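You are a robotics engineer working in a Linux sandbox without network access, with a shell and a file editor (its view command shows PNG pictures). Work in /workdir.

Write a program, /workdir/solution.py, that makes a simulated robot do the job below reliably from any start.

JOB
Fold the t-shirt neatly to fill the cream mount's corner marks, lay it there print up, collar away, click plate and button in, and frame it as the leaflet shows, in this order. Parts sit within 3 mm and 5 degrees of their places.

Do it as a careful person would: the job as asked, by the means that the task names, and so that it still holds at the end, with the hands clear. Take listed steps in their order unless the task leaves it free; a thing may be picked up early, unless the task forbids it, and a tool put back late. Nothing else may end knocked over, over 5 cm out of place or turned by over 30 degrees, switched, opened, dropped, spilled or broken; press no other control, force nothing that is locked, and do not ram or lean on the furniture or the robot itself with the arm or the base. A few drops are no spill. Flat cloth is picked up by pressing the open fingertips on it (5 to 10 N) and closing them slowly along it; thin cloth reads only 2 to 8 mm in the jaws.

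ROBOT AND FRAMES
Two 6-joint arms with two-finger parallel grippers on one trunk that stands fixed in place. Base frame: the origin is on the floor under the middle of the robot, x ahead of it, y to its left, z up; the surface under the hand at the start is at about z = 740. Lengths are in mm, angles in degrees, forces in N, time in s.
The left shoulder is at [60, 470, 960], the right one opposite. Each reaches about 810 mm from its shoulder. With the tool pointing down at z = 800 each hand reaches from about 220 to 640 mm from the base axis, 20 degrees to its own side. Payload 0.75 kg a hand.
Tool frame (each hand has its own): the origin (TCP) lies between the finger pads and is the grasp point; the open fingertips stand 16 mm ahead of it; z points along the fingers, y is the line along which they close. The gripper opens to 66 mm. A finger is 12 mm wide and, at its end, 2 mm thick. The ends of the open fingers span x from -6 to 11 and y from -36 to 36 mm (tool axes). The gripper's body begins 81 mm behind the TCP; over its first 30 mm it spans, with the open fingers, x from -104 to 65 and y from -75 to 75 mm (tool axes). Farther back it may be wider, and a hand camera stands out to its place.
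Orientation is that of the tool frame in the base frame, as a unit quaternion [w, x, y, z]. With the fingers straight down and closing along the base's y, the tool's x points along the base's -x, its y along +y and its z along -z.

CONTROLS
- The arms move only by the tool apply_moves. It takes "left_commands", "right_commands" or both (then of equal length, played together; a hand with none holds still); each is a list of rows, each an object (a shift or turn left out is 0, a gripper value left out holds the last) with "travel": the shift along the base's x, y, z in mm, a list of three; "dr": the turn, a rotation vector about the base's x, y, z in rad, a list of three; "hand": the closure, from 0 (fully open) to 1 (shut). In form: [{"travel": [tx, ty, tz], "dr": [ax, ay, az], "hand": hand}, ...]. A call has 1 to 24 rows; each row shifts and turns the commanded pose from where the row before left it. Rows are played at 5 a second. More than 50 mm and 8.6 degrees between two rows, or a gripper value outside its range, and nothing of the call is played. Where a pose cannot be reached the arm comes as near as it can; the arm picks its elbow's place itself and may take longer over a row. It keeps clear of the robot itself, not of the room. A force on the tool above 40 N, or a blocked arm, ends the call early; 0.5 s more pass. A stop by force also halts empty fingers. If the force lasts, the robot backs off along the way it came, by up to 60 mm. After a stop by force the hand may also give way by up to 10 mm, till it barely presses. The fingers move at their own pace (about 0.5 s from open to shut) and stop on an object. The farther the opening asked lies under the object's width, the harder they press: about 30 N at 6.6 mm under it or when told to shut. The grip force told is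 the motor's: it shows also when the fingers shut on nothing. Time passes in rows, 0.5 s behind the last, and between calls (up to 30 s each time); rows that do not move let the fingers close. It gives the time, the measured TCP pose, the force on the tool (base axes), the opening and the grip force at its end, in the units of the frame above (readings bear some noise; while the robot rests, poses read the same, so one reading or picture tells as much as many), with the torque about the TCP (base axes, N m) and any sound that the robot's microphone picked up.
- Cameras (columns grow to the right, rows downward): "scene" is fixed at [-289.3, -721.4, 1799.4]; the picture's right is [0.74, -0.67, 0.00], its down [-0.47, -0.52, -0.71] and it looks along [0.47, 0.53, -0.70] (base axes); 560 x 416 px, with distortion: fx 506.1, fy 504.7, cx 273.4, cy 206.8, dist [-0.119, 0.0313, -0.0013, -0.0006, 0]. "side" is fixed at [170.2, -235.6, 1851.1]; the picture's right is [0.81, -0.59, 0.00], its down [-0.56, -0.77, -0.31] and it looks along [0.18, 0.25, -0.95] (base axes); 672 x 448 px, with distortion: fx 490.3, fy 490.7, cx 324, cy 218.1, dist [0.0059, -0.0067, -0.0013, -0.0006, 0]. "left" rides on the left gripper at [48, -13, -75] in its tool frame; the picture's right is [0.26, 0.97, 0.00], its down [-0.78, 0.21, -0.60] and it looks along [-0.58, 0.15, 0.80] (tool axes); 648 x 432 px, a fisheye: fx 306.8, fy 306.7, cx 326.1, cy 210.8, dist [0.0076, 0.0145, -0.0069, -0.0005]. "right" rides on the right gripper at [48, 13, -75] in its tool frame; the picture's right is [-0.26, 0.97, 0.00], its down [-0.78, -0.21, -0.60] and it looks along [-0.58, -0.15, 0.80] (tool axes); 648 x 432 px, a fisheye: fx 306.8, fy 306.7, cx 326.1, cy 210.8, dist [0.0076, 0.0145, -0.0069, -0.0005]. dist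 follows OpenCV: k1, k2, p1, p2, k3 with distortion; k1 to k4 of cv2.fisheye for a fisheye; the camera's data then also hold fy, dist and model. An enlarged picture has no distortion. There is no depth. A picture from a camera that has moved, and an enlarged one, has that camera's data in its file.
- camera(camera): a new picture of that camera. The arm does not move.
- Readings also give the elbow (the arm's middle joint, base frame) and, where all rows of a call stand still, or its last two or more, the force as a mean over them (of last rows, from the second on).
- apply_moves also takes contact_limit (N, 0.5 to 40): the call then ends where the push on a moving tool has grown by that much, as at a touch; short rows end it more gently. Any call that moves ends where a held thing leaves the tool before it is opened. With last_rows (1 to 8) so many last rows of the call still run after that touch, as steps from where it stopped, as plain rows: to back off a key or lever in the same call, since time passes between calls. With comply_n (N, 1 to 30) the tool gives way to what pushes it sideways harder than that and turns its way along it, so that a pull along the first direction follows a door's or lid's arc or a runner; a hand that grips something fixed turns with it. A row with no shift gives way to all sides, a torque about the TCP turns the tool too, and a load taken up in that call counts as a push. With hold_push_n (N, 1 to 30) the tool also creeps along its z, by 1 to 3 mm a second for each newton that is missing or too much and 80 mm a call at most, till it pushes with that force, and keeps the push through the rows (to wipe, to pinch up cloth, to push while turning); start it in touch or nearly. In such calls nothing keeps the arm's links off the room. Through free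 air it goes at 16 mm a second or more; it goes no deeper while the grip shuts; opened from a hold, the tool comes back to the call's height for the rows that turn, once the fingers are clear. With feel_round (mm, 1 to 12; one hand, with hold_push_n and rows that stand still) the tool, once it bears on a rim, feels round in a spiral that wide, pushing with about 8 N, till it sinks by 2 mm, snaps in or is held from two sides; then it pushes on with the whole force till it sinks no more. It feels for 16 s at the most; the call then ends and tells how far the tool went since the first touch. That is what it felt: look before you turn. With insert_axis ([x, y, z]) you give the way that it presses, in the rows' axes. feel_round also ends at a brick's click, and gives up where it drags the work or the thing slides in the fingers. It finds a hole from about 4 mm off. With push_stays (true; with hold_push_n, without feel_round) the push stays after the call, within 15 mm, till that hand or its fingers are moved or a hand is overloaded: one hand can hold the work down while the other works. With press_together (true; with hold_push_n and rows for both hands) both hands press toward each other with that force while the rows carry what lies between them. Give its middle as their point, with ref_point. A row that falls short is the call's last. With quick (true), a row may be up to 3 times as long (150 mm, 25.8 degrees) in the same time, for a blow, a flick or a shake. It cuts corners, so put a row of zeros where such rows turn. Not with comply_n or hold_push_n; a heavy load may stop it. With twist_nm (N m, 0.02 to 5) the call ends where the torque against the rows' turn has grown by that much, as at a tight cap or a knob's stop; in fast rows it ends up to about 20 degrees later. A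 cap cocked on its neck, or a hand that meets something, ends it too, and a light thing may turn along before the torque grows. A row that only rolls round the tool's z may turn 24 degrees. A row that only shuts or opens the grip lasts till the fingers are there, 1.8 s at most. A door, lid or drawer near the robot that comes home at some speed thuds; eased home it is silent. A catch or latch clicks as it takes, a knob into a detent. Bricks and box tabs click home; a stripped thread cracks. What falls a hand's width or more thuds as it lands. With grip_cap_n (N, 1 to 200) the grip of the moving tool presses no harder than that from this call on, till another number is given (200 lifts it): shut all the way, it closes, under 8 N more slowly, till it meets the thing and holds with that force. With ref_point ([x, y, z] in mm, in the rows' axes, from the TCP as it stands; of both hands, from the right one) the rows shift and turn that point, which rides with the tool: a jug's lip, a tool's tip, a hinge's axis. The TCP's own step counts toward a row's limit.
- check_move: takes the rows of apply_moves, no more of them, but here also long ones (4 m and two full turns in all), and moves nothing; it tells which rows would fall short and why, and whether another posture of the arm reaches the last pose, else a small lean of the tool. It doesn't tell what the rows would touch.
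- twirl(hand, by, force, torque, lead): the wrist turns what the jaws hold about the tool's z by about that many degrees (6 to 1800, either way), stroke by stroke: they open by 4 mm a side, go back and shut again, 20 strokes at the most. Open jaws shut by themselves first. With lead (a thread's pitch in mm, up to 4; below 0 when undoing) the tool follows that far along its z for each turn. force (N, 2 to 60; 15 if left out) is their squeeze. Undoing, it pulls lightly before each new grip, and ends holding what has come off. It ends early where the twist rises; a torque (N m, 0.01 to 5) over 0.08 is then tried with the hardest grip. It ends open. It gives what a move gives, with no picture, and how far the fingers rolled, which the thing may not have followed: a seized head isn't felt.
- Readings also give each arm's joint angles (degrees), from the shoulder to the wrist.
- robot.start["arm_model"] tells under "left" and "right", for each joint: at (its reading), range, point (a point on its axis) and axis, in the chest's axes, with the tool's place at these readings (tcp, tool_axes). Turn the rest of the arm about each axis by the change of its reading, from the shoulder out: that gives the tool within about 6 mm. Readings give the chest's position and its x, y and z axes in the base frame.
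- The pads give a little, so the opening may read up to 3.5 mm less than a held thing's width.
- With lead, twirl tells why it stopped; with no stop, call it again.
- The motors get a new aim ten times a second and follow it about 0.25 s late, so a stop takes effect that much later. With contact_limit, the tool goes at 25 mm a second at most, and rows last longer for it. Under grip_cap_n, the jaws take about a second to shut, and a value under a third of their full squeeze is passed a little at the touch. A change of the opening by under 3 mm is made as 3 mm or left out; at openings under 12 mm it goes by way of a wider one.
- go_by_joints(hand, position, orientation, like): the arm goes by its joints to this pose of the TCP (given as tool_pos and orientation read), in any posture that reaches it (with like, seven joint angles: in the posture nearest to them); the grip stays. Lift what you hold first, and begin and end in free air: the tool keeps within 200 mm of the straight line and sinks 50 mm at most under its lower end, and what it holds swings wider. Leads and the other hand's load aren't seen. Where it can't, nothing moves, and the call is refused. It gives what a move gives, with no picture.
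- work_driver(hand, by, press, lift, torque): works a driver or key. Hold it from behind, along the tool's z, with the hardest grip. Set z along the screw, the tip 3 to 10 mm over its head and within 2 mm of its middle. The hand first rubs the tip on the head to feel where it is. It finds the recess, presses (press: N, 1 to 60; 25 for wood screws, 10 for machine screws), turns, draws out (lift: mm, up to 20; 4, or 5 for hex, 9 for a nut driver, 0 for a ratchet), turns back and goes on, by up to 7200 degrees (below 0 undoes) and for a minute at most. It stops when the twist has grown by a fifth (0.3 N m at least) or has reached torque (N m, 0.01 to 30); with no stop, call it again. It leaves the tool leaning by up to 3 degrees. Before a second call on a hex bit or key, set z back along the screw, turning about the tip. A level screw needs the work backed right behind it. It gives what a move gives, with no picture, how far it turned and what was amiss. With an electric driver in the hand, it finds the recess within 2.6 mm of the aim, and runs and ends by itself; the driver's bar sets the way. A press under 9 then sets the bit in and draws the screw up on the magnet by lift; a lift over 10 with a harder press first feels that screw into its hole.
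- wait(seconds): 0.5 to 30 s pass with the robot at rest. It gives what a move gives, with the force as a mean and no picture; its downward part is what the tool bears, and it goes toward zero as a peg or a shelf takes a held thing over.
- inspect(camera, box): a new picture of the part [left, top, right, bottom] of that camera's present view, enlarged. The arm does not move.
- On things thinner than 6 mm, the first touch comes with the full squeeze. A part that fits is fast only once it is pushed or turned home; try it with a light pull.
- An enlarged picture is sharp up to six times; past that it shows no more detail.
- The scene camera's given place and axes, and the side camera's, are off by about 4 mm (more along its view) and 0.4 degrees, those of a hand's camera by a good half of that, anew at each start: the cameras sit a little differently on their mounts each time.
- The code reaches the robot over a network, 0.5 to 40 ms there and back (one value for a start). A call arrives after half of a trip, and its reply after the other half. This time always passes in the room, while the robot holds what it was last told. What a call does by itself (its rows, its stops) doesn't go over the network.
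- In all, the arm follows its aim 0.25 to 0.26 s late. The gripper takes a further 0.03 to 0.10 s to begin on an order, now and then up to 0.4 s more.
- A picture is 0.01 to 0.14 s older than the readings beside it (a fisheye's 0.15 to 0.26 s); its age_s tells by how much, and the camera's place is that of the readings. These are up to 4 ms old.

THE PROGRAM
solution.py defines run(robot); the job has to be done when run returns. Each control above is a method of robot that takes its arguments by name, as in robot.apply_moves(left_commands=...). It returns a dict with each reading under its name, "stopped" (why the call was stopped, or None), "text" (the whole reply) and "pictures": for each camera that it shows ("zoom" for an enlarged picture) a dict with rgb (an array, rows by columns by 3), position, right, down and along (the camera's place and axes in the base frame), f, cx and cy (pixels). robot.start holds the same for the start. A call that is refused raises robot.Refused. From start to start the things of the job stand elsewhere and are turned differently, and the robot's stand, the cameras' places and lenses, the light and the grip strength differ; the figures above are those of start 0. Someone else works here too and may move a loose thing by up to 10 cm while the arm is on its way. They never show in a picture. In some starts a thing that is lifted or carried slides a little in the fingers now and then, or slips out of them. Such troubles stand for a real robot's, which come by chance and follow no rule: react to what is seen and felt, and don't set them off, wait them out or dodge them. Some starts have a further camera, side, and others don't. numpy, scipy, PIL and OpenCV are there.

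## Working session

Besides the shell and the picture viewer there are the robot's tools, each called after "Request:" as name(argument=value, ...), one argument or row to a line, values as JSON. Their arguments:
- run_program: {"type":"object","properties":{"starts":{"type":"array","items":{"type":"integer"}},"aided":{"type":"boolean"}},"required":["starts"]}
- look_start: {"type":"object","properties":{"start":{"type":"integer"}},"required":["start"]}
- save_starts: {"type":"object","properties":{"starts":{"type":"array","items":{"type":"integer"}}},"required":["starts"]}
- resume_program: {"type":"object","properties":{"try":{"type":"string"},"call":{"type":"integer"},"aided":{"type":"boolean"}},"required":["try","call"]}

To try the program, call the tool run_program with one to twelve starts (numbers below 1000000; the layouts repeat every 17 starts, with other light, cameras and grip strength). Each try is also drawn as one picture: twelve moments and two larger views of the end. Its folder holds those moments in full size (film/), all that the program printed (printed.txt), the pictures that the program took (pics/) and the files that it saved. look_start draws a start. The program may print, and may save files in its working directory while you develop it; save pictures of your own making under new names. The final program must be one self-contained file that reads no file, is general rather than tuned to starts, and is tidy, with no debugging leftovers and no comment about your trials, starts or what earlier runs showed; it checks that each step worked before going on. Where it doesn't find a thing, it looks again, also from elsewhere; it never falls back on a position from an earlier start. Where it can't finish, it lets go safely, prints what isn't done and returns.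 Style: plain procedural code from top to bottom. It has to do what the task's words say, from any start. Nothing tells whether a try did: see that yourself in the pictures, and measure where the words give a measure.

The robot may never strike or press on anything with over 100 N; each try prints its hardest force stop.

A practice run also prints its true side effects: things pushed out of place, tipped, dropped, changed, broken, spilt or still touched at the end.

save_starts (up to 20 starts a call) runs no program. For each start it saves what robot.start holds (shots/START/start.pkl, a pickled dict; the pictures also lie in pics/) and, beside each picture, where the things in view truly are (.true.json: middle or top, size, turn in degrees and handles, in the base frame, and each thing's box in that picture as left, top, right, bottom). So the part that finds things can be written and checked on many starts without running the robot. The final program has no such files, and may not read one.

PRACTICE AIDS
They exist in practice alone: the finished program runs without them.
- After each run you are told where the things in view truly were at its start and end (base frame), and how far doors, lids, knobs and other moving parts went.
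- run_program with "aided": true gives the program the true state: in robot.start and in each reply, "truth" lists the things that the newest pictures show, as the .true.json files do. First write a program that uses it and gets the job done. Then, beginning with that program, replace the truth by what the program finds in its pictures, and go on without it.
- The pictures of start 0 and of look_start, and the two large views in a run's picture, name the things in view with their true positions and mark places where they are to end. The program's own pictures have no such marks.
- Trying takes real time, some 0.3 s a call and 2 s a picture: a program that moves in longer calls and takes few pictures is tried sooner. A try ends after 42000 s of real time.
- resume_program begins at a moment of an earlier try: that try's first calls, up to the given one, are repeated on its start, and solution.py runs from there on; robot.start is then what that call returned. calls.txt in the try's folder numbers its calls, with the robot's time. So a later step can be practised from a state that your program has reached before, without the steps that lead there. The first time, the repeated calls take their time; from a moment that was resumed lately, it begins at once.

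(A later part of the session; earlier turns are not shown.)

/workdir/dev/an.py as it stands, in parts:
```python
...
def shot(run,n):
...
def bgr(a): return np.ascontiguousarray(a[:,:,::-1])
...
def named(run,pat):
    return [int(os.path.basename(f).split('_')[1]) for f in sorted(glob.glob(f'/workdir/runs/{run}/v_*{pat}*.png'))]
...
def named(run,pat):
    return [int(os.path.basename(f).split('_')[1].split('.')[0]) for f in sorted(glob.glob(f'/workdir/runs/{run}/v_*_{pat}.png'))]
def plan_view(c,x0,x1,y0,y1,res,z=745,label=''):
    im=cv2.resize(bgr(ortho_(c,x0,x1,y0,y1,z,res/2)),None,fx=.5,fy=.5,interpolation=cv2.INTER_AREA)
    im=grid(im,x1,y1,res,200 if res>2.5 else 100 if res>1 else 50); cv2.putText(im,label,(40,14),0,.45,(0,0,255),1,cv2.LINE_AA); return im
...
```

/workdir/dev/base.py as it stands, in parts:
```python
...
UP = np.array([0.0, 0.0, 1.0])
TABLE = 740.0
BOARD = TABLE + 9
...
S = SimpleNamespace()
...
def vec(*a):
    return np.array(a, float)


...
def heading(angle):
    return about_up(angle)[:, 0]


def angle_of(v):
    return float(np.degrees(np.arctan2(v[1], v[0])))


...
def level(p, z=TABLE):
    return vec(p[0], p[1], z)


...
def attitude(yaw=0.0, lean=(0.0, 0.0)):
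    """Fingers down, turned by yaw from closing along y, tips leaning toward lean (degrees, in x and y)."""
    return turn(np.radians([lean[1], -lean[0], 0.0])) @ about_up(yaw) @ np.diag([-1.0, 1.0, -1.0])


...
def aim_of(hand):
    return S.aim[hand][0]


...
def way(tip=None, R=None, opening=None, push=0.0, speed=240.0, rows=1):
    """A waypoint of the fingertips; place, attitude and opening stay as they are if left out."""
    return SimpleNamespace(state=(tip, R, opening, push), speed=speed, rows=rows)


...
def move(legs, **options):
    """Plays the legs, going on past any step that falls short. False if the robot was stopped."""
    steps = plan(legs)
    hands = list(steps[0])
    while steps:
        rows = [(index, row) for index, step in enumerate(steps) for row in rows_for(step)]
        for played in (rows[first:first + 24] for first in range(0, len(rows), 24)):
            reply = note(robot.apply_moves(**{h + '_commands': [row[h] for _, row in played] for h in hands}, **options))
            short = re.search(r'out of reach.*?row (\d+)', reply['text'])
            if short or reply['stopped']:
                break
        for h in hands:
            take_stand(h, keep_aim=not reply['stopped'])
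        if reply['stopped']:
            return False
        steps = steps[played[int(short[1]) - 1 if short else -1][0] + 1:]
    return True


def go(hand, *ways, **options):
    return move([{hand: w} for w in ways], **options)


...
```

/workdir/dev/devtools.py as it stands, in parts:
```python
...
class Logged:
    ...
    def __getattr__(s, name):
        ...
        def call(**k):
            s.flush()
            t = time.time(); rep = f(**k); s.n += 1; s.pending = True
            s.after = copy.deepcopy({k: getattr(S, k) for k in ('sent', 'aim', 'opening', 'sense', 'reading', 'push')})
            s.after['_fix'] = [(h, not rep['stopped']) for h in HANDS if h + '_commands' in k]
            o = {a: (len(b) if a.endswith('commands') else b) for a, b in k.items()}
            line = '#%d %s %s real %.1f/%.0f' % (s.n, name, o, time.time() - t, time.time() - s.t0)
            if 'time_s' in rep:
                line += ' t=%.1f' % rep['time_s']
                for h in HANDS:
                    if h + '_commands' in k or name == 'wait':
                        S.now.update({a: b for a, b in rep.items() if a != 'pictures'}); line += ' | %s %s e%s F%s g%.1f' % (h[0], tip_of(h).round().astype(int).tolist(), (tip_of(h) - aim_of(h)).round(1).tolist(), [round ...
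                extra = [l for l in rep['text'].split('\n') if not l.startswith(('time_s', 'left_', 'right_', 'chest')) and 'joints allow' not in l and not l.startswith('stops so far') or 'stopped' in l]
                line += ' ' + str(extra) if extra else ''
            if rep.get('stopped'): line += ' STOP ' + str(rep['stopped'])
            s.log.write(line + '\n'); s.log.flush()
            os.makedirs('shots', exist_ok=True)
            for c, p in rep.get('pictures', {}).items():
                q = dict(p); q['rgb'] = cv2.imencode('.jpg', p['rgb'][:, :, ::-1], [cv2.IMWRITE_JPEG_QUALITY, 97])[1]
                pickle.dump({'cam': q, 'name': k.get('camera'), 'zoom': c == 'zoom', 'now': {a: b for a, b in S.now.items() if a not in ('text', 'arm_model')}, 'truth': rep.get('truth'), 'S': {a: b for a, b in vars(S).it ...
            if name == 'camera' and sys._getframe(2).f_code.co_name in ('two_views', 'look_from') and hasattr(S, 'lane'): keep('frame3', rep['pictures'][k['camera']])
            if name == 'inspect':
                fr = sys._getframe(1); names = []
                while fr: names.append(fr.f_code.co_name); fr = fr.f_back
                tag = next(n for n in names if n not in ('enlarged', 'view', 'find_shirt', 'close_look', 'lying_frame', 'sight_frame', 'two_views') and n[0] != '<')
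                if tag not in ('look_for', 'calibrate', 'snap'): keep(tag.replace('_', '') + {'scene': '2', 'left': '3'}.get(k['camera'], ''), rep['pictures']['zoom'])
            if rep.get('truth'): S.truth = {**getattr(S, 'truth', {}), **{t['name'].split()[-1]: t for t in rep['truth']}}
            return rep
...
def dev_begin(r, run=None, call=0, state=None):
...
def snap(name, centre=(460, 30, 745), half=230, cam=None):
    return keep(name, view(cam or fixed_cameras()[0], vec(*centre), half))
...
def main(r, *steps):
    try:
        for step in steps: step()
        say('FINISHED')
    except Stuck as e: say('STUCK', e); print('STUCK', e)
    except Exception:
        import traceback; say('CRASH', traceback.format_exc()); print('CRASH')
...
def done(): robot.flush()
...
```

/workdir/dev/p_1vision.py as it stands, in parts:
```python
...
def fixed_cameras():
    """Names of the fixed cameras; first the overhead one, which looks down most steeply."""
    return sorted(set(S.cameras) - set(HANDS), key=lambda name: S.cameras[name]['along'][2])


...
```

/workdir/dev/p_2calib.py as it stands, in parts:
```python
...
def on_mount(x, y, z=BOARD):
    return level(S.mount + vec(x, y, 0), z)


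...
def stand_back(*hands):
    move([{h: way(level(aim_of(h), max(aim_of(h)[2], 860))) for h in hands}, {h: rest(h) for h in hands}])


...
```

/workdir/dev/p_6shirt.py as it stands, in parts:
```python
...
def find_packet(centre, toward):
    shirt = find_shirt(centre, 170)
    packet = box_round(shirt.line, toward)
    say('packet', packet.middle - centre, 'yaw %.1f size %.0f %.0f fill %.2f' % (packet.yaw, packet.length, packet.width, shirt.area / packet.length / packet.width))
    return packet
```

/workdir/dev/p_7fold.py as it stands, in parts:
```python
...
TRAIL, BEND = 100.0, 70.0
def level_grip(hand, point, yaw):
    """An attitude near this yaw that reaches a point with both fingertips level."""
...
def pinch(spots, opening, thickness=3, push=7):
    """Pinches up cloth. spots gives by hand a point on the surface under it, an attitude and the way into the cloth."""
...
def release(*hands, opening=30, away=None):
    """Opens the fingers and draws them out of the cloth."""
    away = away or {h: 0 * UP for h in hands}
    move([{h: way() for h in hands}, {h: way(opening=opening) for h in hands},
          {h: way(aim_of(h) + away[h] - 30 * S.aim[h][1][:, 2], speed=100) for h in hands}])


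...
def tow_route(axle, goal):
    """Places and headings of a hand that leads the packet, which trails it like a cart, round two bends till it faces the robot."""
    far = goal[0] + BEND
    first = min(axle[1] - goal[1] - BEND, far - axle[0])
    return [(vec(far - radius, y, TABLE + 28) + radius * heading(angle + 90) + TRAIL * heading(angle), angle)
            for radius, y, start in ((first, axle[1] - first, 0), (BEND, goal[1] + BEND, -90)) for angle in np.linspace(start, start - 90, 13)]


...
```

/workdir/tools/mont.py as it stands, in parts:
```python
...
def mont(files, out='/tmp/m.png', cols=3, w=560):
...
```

View /tmp/m.png

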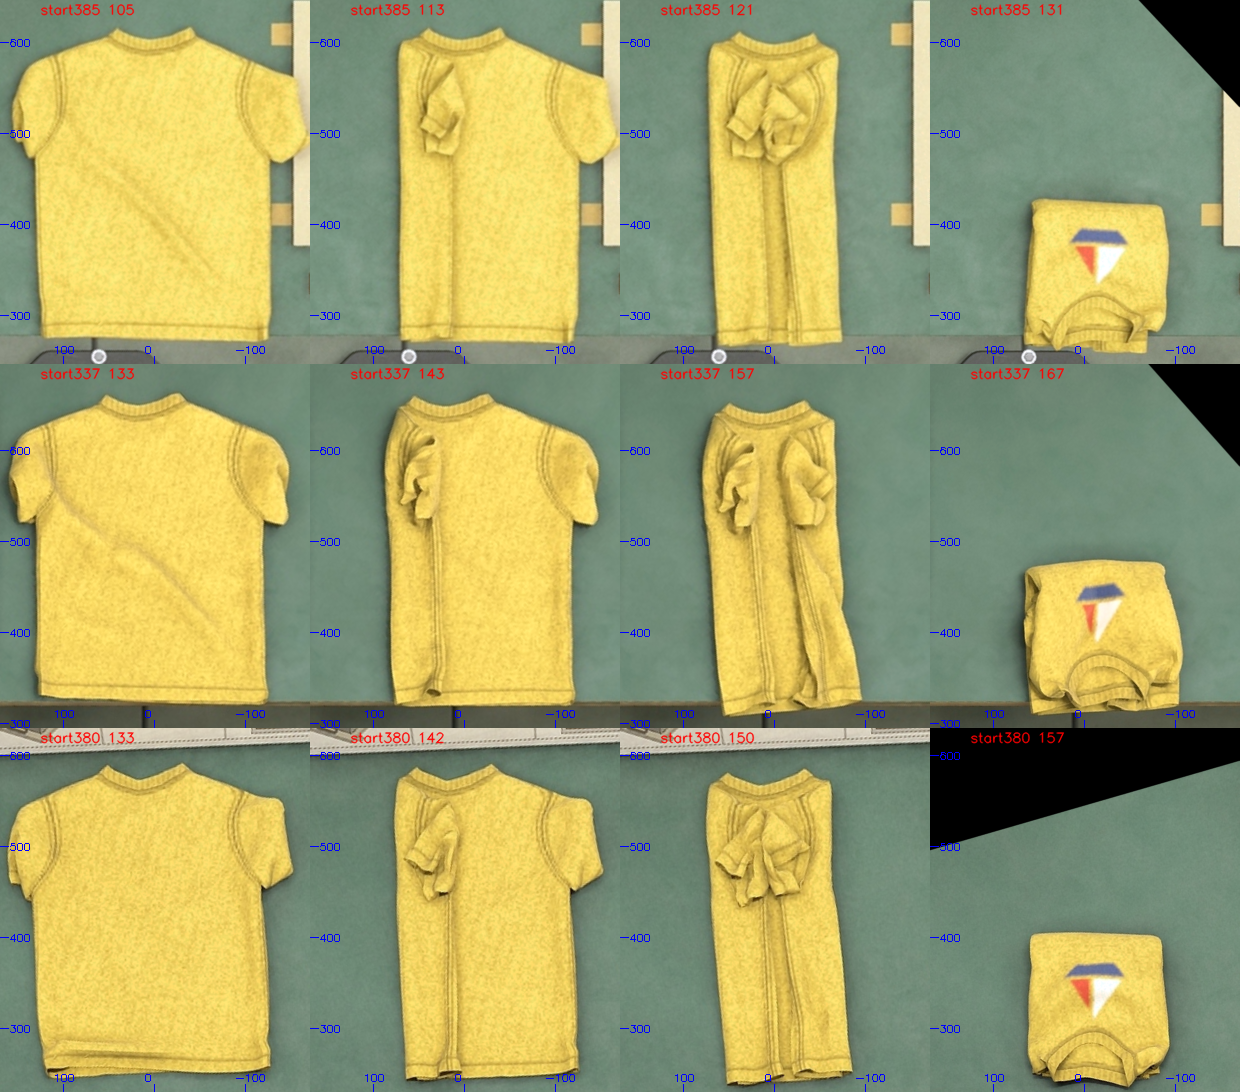

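```bash
cd /workdir; python3 - <<'E'
exec(open('/workdir/dev/an.py').read())
ims=[]
for run in ('060_start385','049_start335','049_start337','049_start327','060_start377'):
    ob=named(run,'oblique'); o=None
    for n in (named(run,'findpacket')[0],ob[0]-1,ob[0],ob[-1]-1):
        c=shot(run,n); o=S.mount if S.shirt_laid else vec(S.edge+80,S.lane,0)
        if n==ob[0]: im=cv2.resize(bgr(c['rgb']),None,fx=0.62,fy=0.62,interpolation=cv2.INTER_AREA)[:,35:-35]
        else: im=plan_view(c,o[0]-115,o[0]+115,o[1]-115,o[1]+115,0.85,765,run[4:]+' %d'%n)
        ims.append(cv2.resize(im,(270,270)))
mont([ims[4*i+j] for j in range(4) for i in range(5)],cols=5,w=270)
E
```

```text
(no output)
```

View /tmp/m.png

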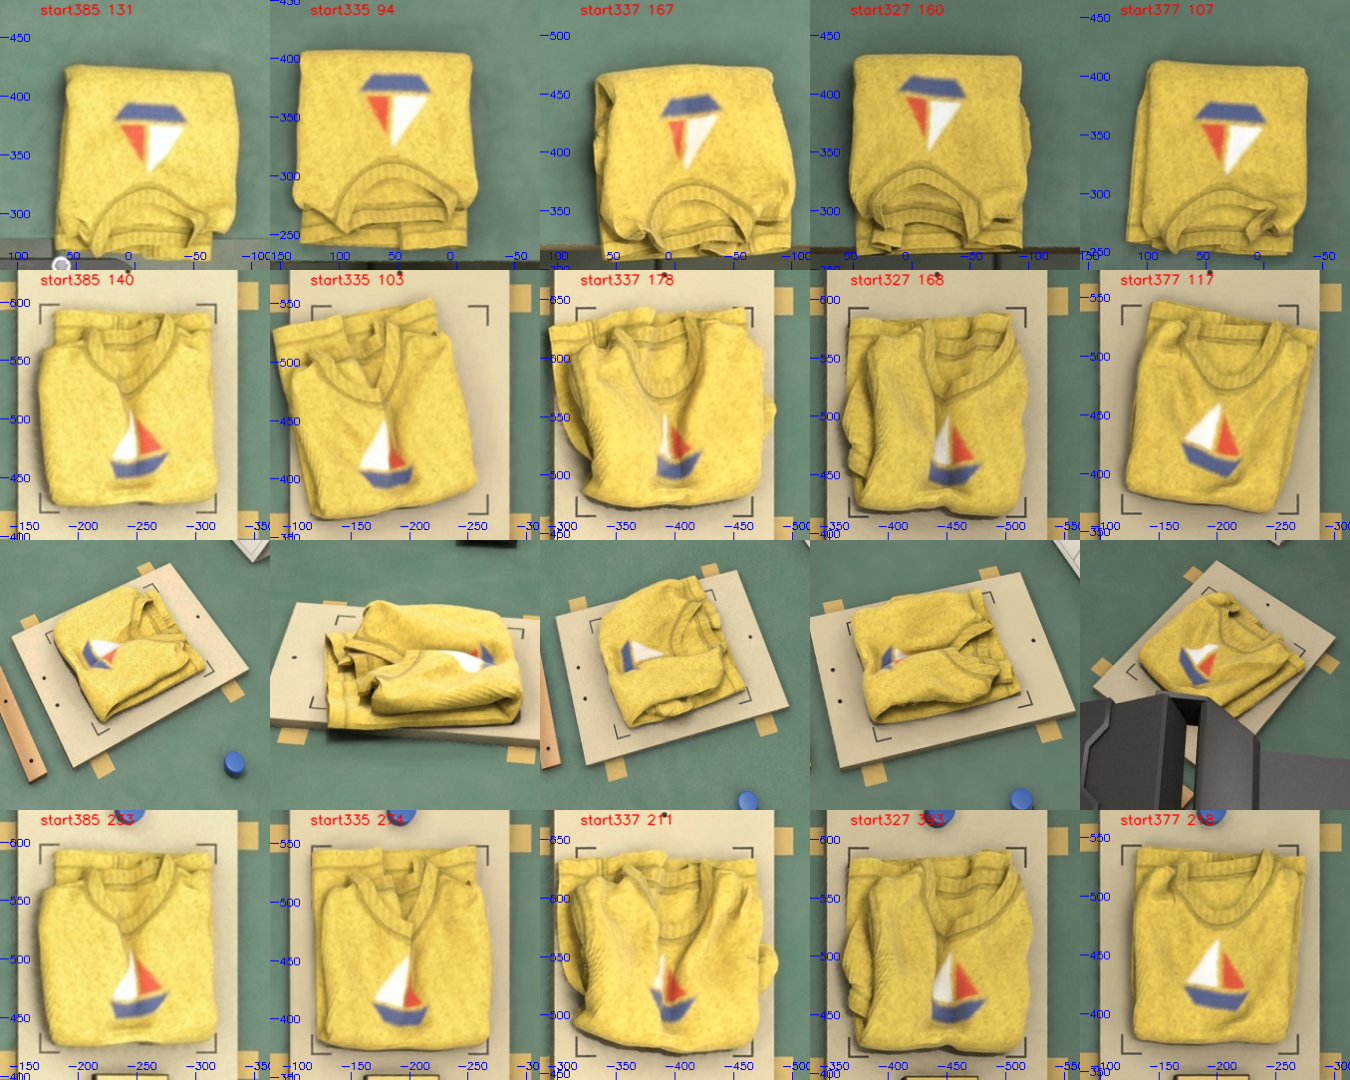

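```bash
cd /workdir; grep -n -A14 "^#131" runs/060_start385/log.txt | sed 's/apply_moves//; s/_commands//g' | cut -c1-170; cat > dev/tow.txt <<'E'
def look(name):
    for cam in fixed_cameras(): snap(name, aim_of('right') - 70 * heading(angle_of(-S.aim['right'][1][:, 0]) - 88) - 10 * UP, 105, cam)
def run(r):
    dev_begin(r,'060_start385',130)
    def f():
        packet = find_packet(vec(S.edge+80, S.lane, TABLE+9), 0); S.watched = S.mount
        lead = packet.length / 2 - 8
        route = tow_route(packet.middle + vec(lead - TRAIL, 0, 0), on_mount(TRAIL + 8 - lead, -4))
        ahead = heading(packet.yaw); point = level(packet.middle + lead * ahead)
        pinch({'right': (point, level_grip('right', point, packet.yaw + 90), ahead * -0.5)}, 32, 12); look('tow')
        for part in (route[:7], route[7:13], route[13:20], route[20:]):
            go('right', *[way(place, attitude(angle + 88), speed=140) for place, angle in part]); look('tow')
        go('right', way(on_mount(-lead, 0, BOARD + 15), attitude(-90), speed=60))
        release('right', opening=18, away={'right': vec(-4, 0, 0)}); stand_back('right')
        for cam in fixed_cameras(): snap('tow', S.mount+15*UP, 105, cam)
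    main(r,f); done()
E
tools/b < dev/tow.txt
```

```text
163:#131 inspect {'camera': 'side', 'box': [261, 135, 453, 326]} real 1.6/2113
164-#132 inspect {'camera': 'scene', 'box': [109, 196, 303, 358]} real 0.7/2114
165-packet [-11.2 -12.6   0. ] yaw -3.1 size 164 156 fill 0.93
166-#133  {'right': 18} real 15.2/2129 t=218.9 | r [417, -16, 761] e[-0.2, -0.1, -3.4] F[1, 1, 2] g31.6
167-#134  {'right': 10} real 98.7/2227 t=222.0 | r [415, -15, 743] e[-2.7, 0.6, -0.7] F[4, 6, 11] g3.5
168-pinch [('right', array([417.5, -15.4, 744. ]), array([-2.7,  0.6, -0.7]), 11, 3.5)]
169-#135  {'right': 2} real 30.7/2258 t=222.9 | r [413, -17, 758] e[3.0, -2.5, -1.6] F[14, 15, -4] g3.5
170-#136  {'right': 24} real 190.3/2448 t=228.3 | r [526, -301, 769] e[88.3, -52.6, 5.1] F[12, 4, -5] g3.5
171-#137  {'right': 7} real 61.8/2510 t=230.2 | r [439, -247, 765] e[1.3, 0.8, 1.1] F[10, 4, -5] g3.1
172-#138  {'right': 4} real 122.4/2633 t=235.3 | r [433, -249, 793] e[-0.8, -0.5, -0.8] F[9, 4, -5] g18.3
173-#139  {'right': 14} real 10.3/2643 t=238.6 | r [171, -640, 1042] e[0.8, 0.5, 1.8] F[-2, 4, -5] g18.3
174-#140 inspect {'camera': 'side', 'box': [283, 31, 469, 208]} real 1.0/2644
175-packet [-0.2  4.7  0. ] yaw 2.0 size 168 151 fill 0.92
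176-#141 inspect {'camera': 'scene', 'box': [225, 251, 416, 416]} real 0.8/2645
177-laid ([[-85.0, 66.0], [-79.0, -68.0], [79.0, -68.0], [81.0, 66.0]], array([63.7,  9. ,  9. ]), 783.0)
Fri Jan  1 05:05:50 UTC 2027
```

Request:
resume_program(
  try="060_start385",
  call=130,
  aided=true,
)

```text
start 385: the program ran to its end; ended at 237 s after 24 calls; force stops 0; side effects: none; picture: runs/067_start385/film.png
truly, at the start (base frame, mm): yellow baby t-shirt middle [513.0, 73.0, 763.0], its own corners (two of the hem, then the upper outer ends) [[569.0, 24.0, 775.0], [417.0, 23.0, 742.0], [499.0, 169.0, 741.0], [588.0, 41.0, 767.0]], the middle of its top edge [579.0, 28.0, 742.0], 25% lying open; open box frame middle [545.0, 365.0, 764.0], turned 120.0 degrees; keepsake plate middle [546.0, -116.0, 748.0], turned 103.0 degrees; keepsake button middle [344.0, -137.0, 748.0], turned 35.0 degrees; peg holder middle [333.0, -252.0, 744.0], turned -90.0 degrees
truly, at the end (base frame, mm): yellow baby t-shirt middle [496.0, -248.0, 763.0], its own corners (two of the hem, then the upper outer ends) [[583.0, -237.0, 759.0], [580.0, -263.0, 762.0], [505.0, -288.0, 760.0], [484.0, -204.0, 761.0]], the middle of its top edge [573.0, -242.0, 759.0], 26% lying open; open box frame middle [545.0, 365.0, 764.0], turned 120.0 degrees; keepsake plate middle [470.0, -503.0, 747.0], turned -2.0 degrees; keepsake button middle [551.0, -428.0, 749.0], turned -9.0 degrees
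```

```bash
cd /workdir; python3 - <<'E'
exec(open('/workdir/dev/an.py').read())
fs=sorted(glob.glob('runs/067_*/v_*_tow.png')); ims=[cv2.imread(f) for f in fs[0::2]+fs[1::2]]
ims=[cv2.resize(i,(int(i.shape[1]*260/i.shape[0]),260),interpolation=cv2.INTER_AREA) for i in ims]
ims=[i[:,(i.shape[1]-260)//2:][:,:260] for i in ims]
mont(ims,cols=6,w=260)
E
```

```text
(no output)
```

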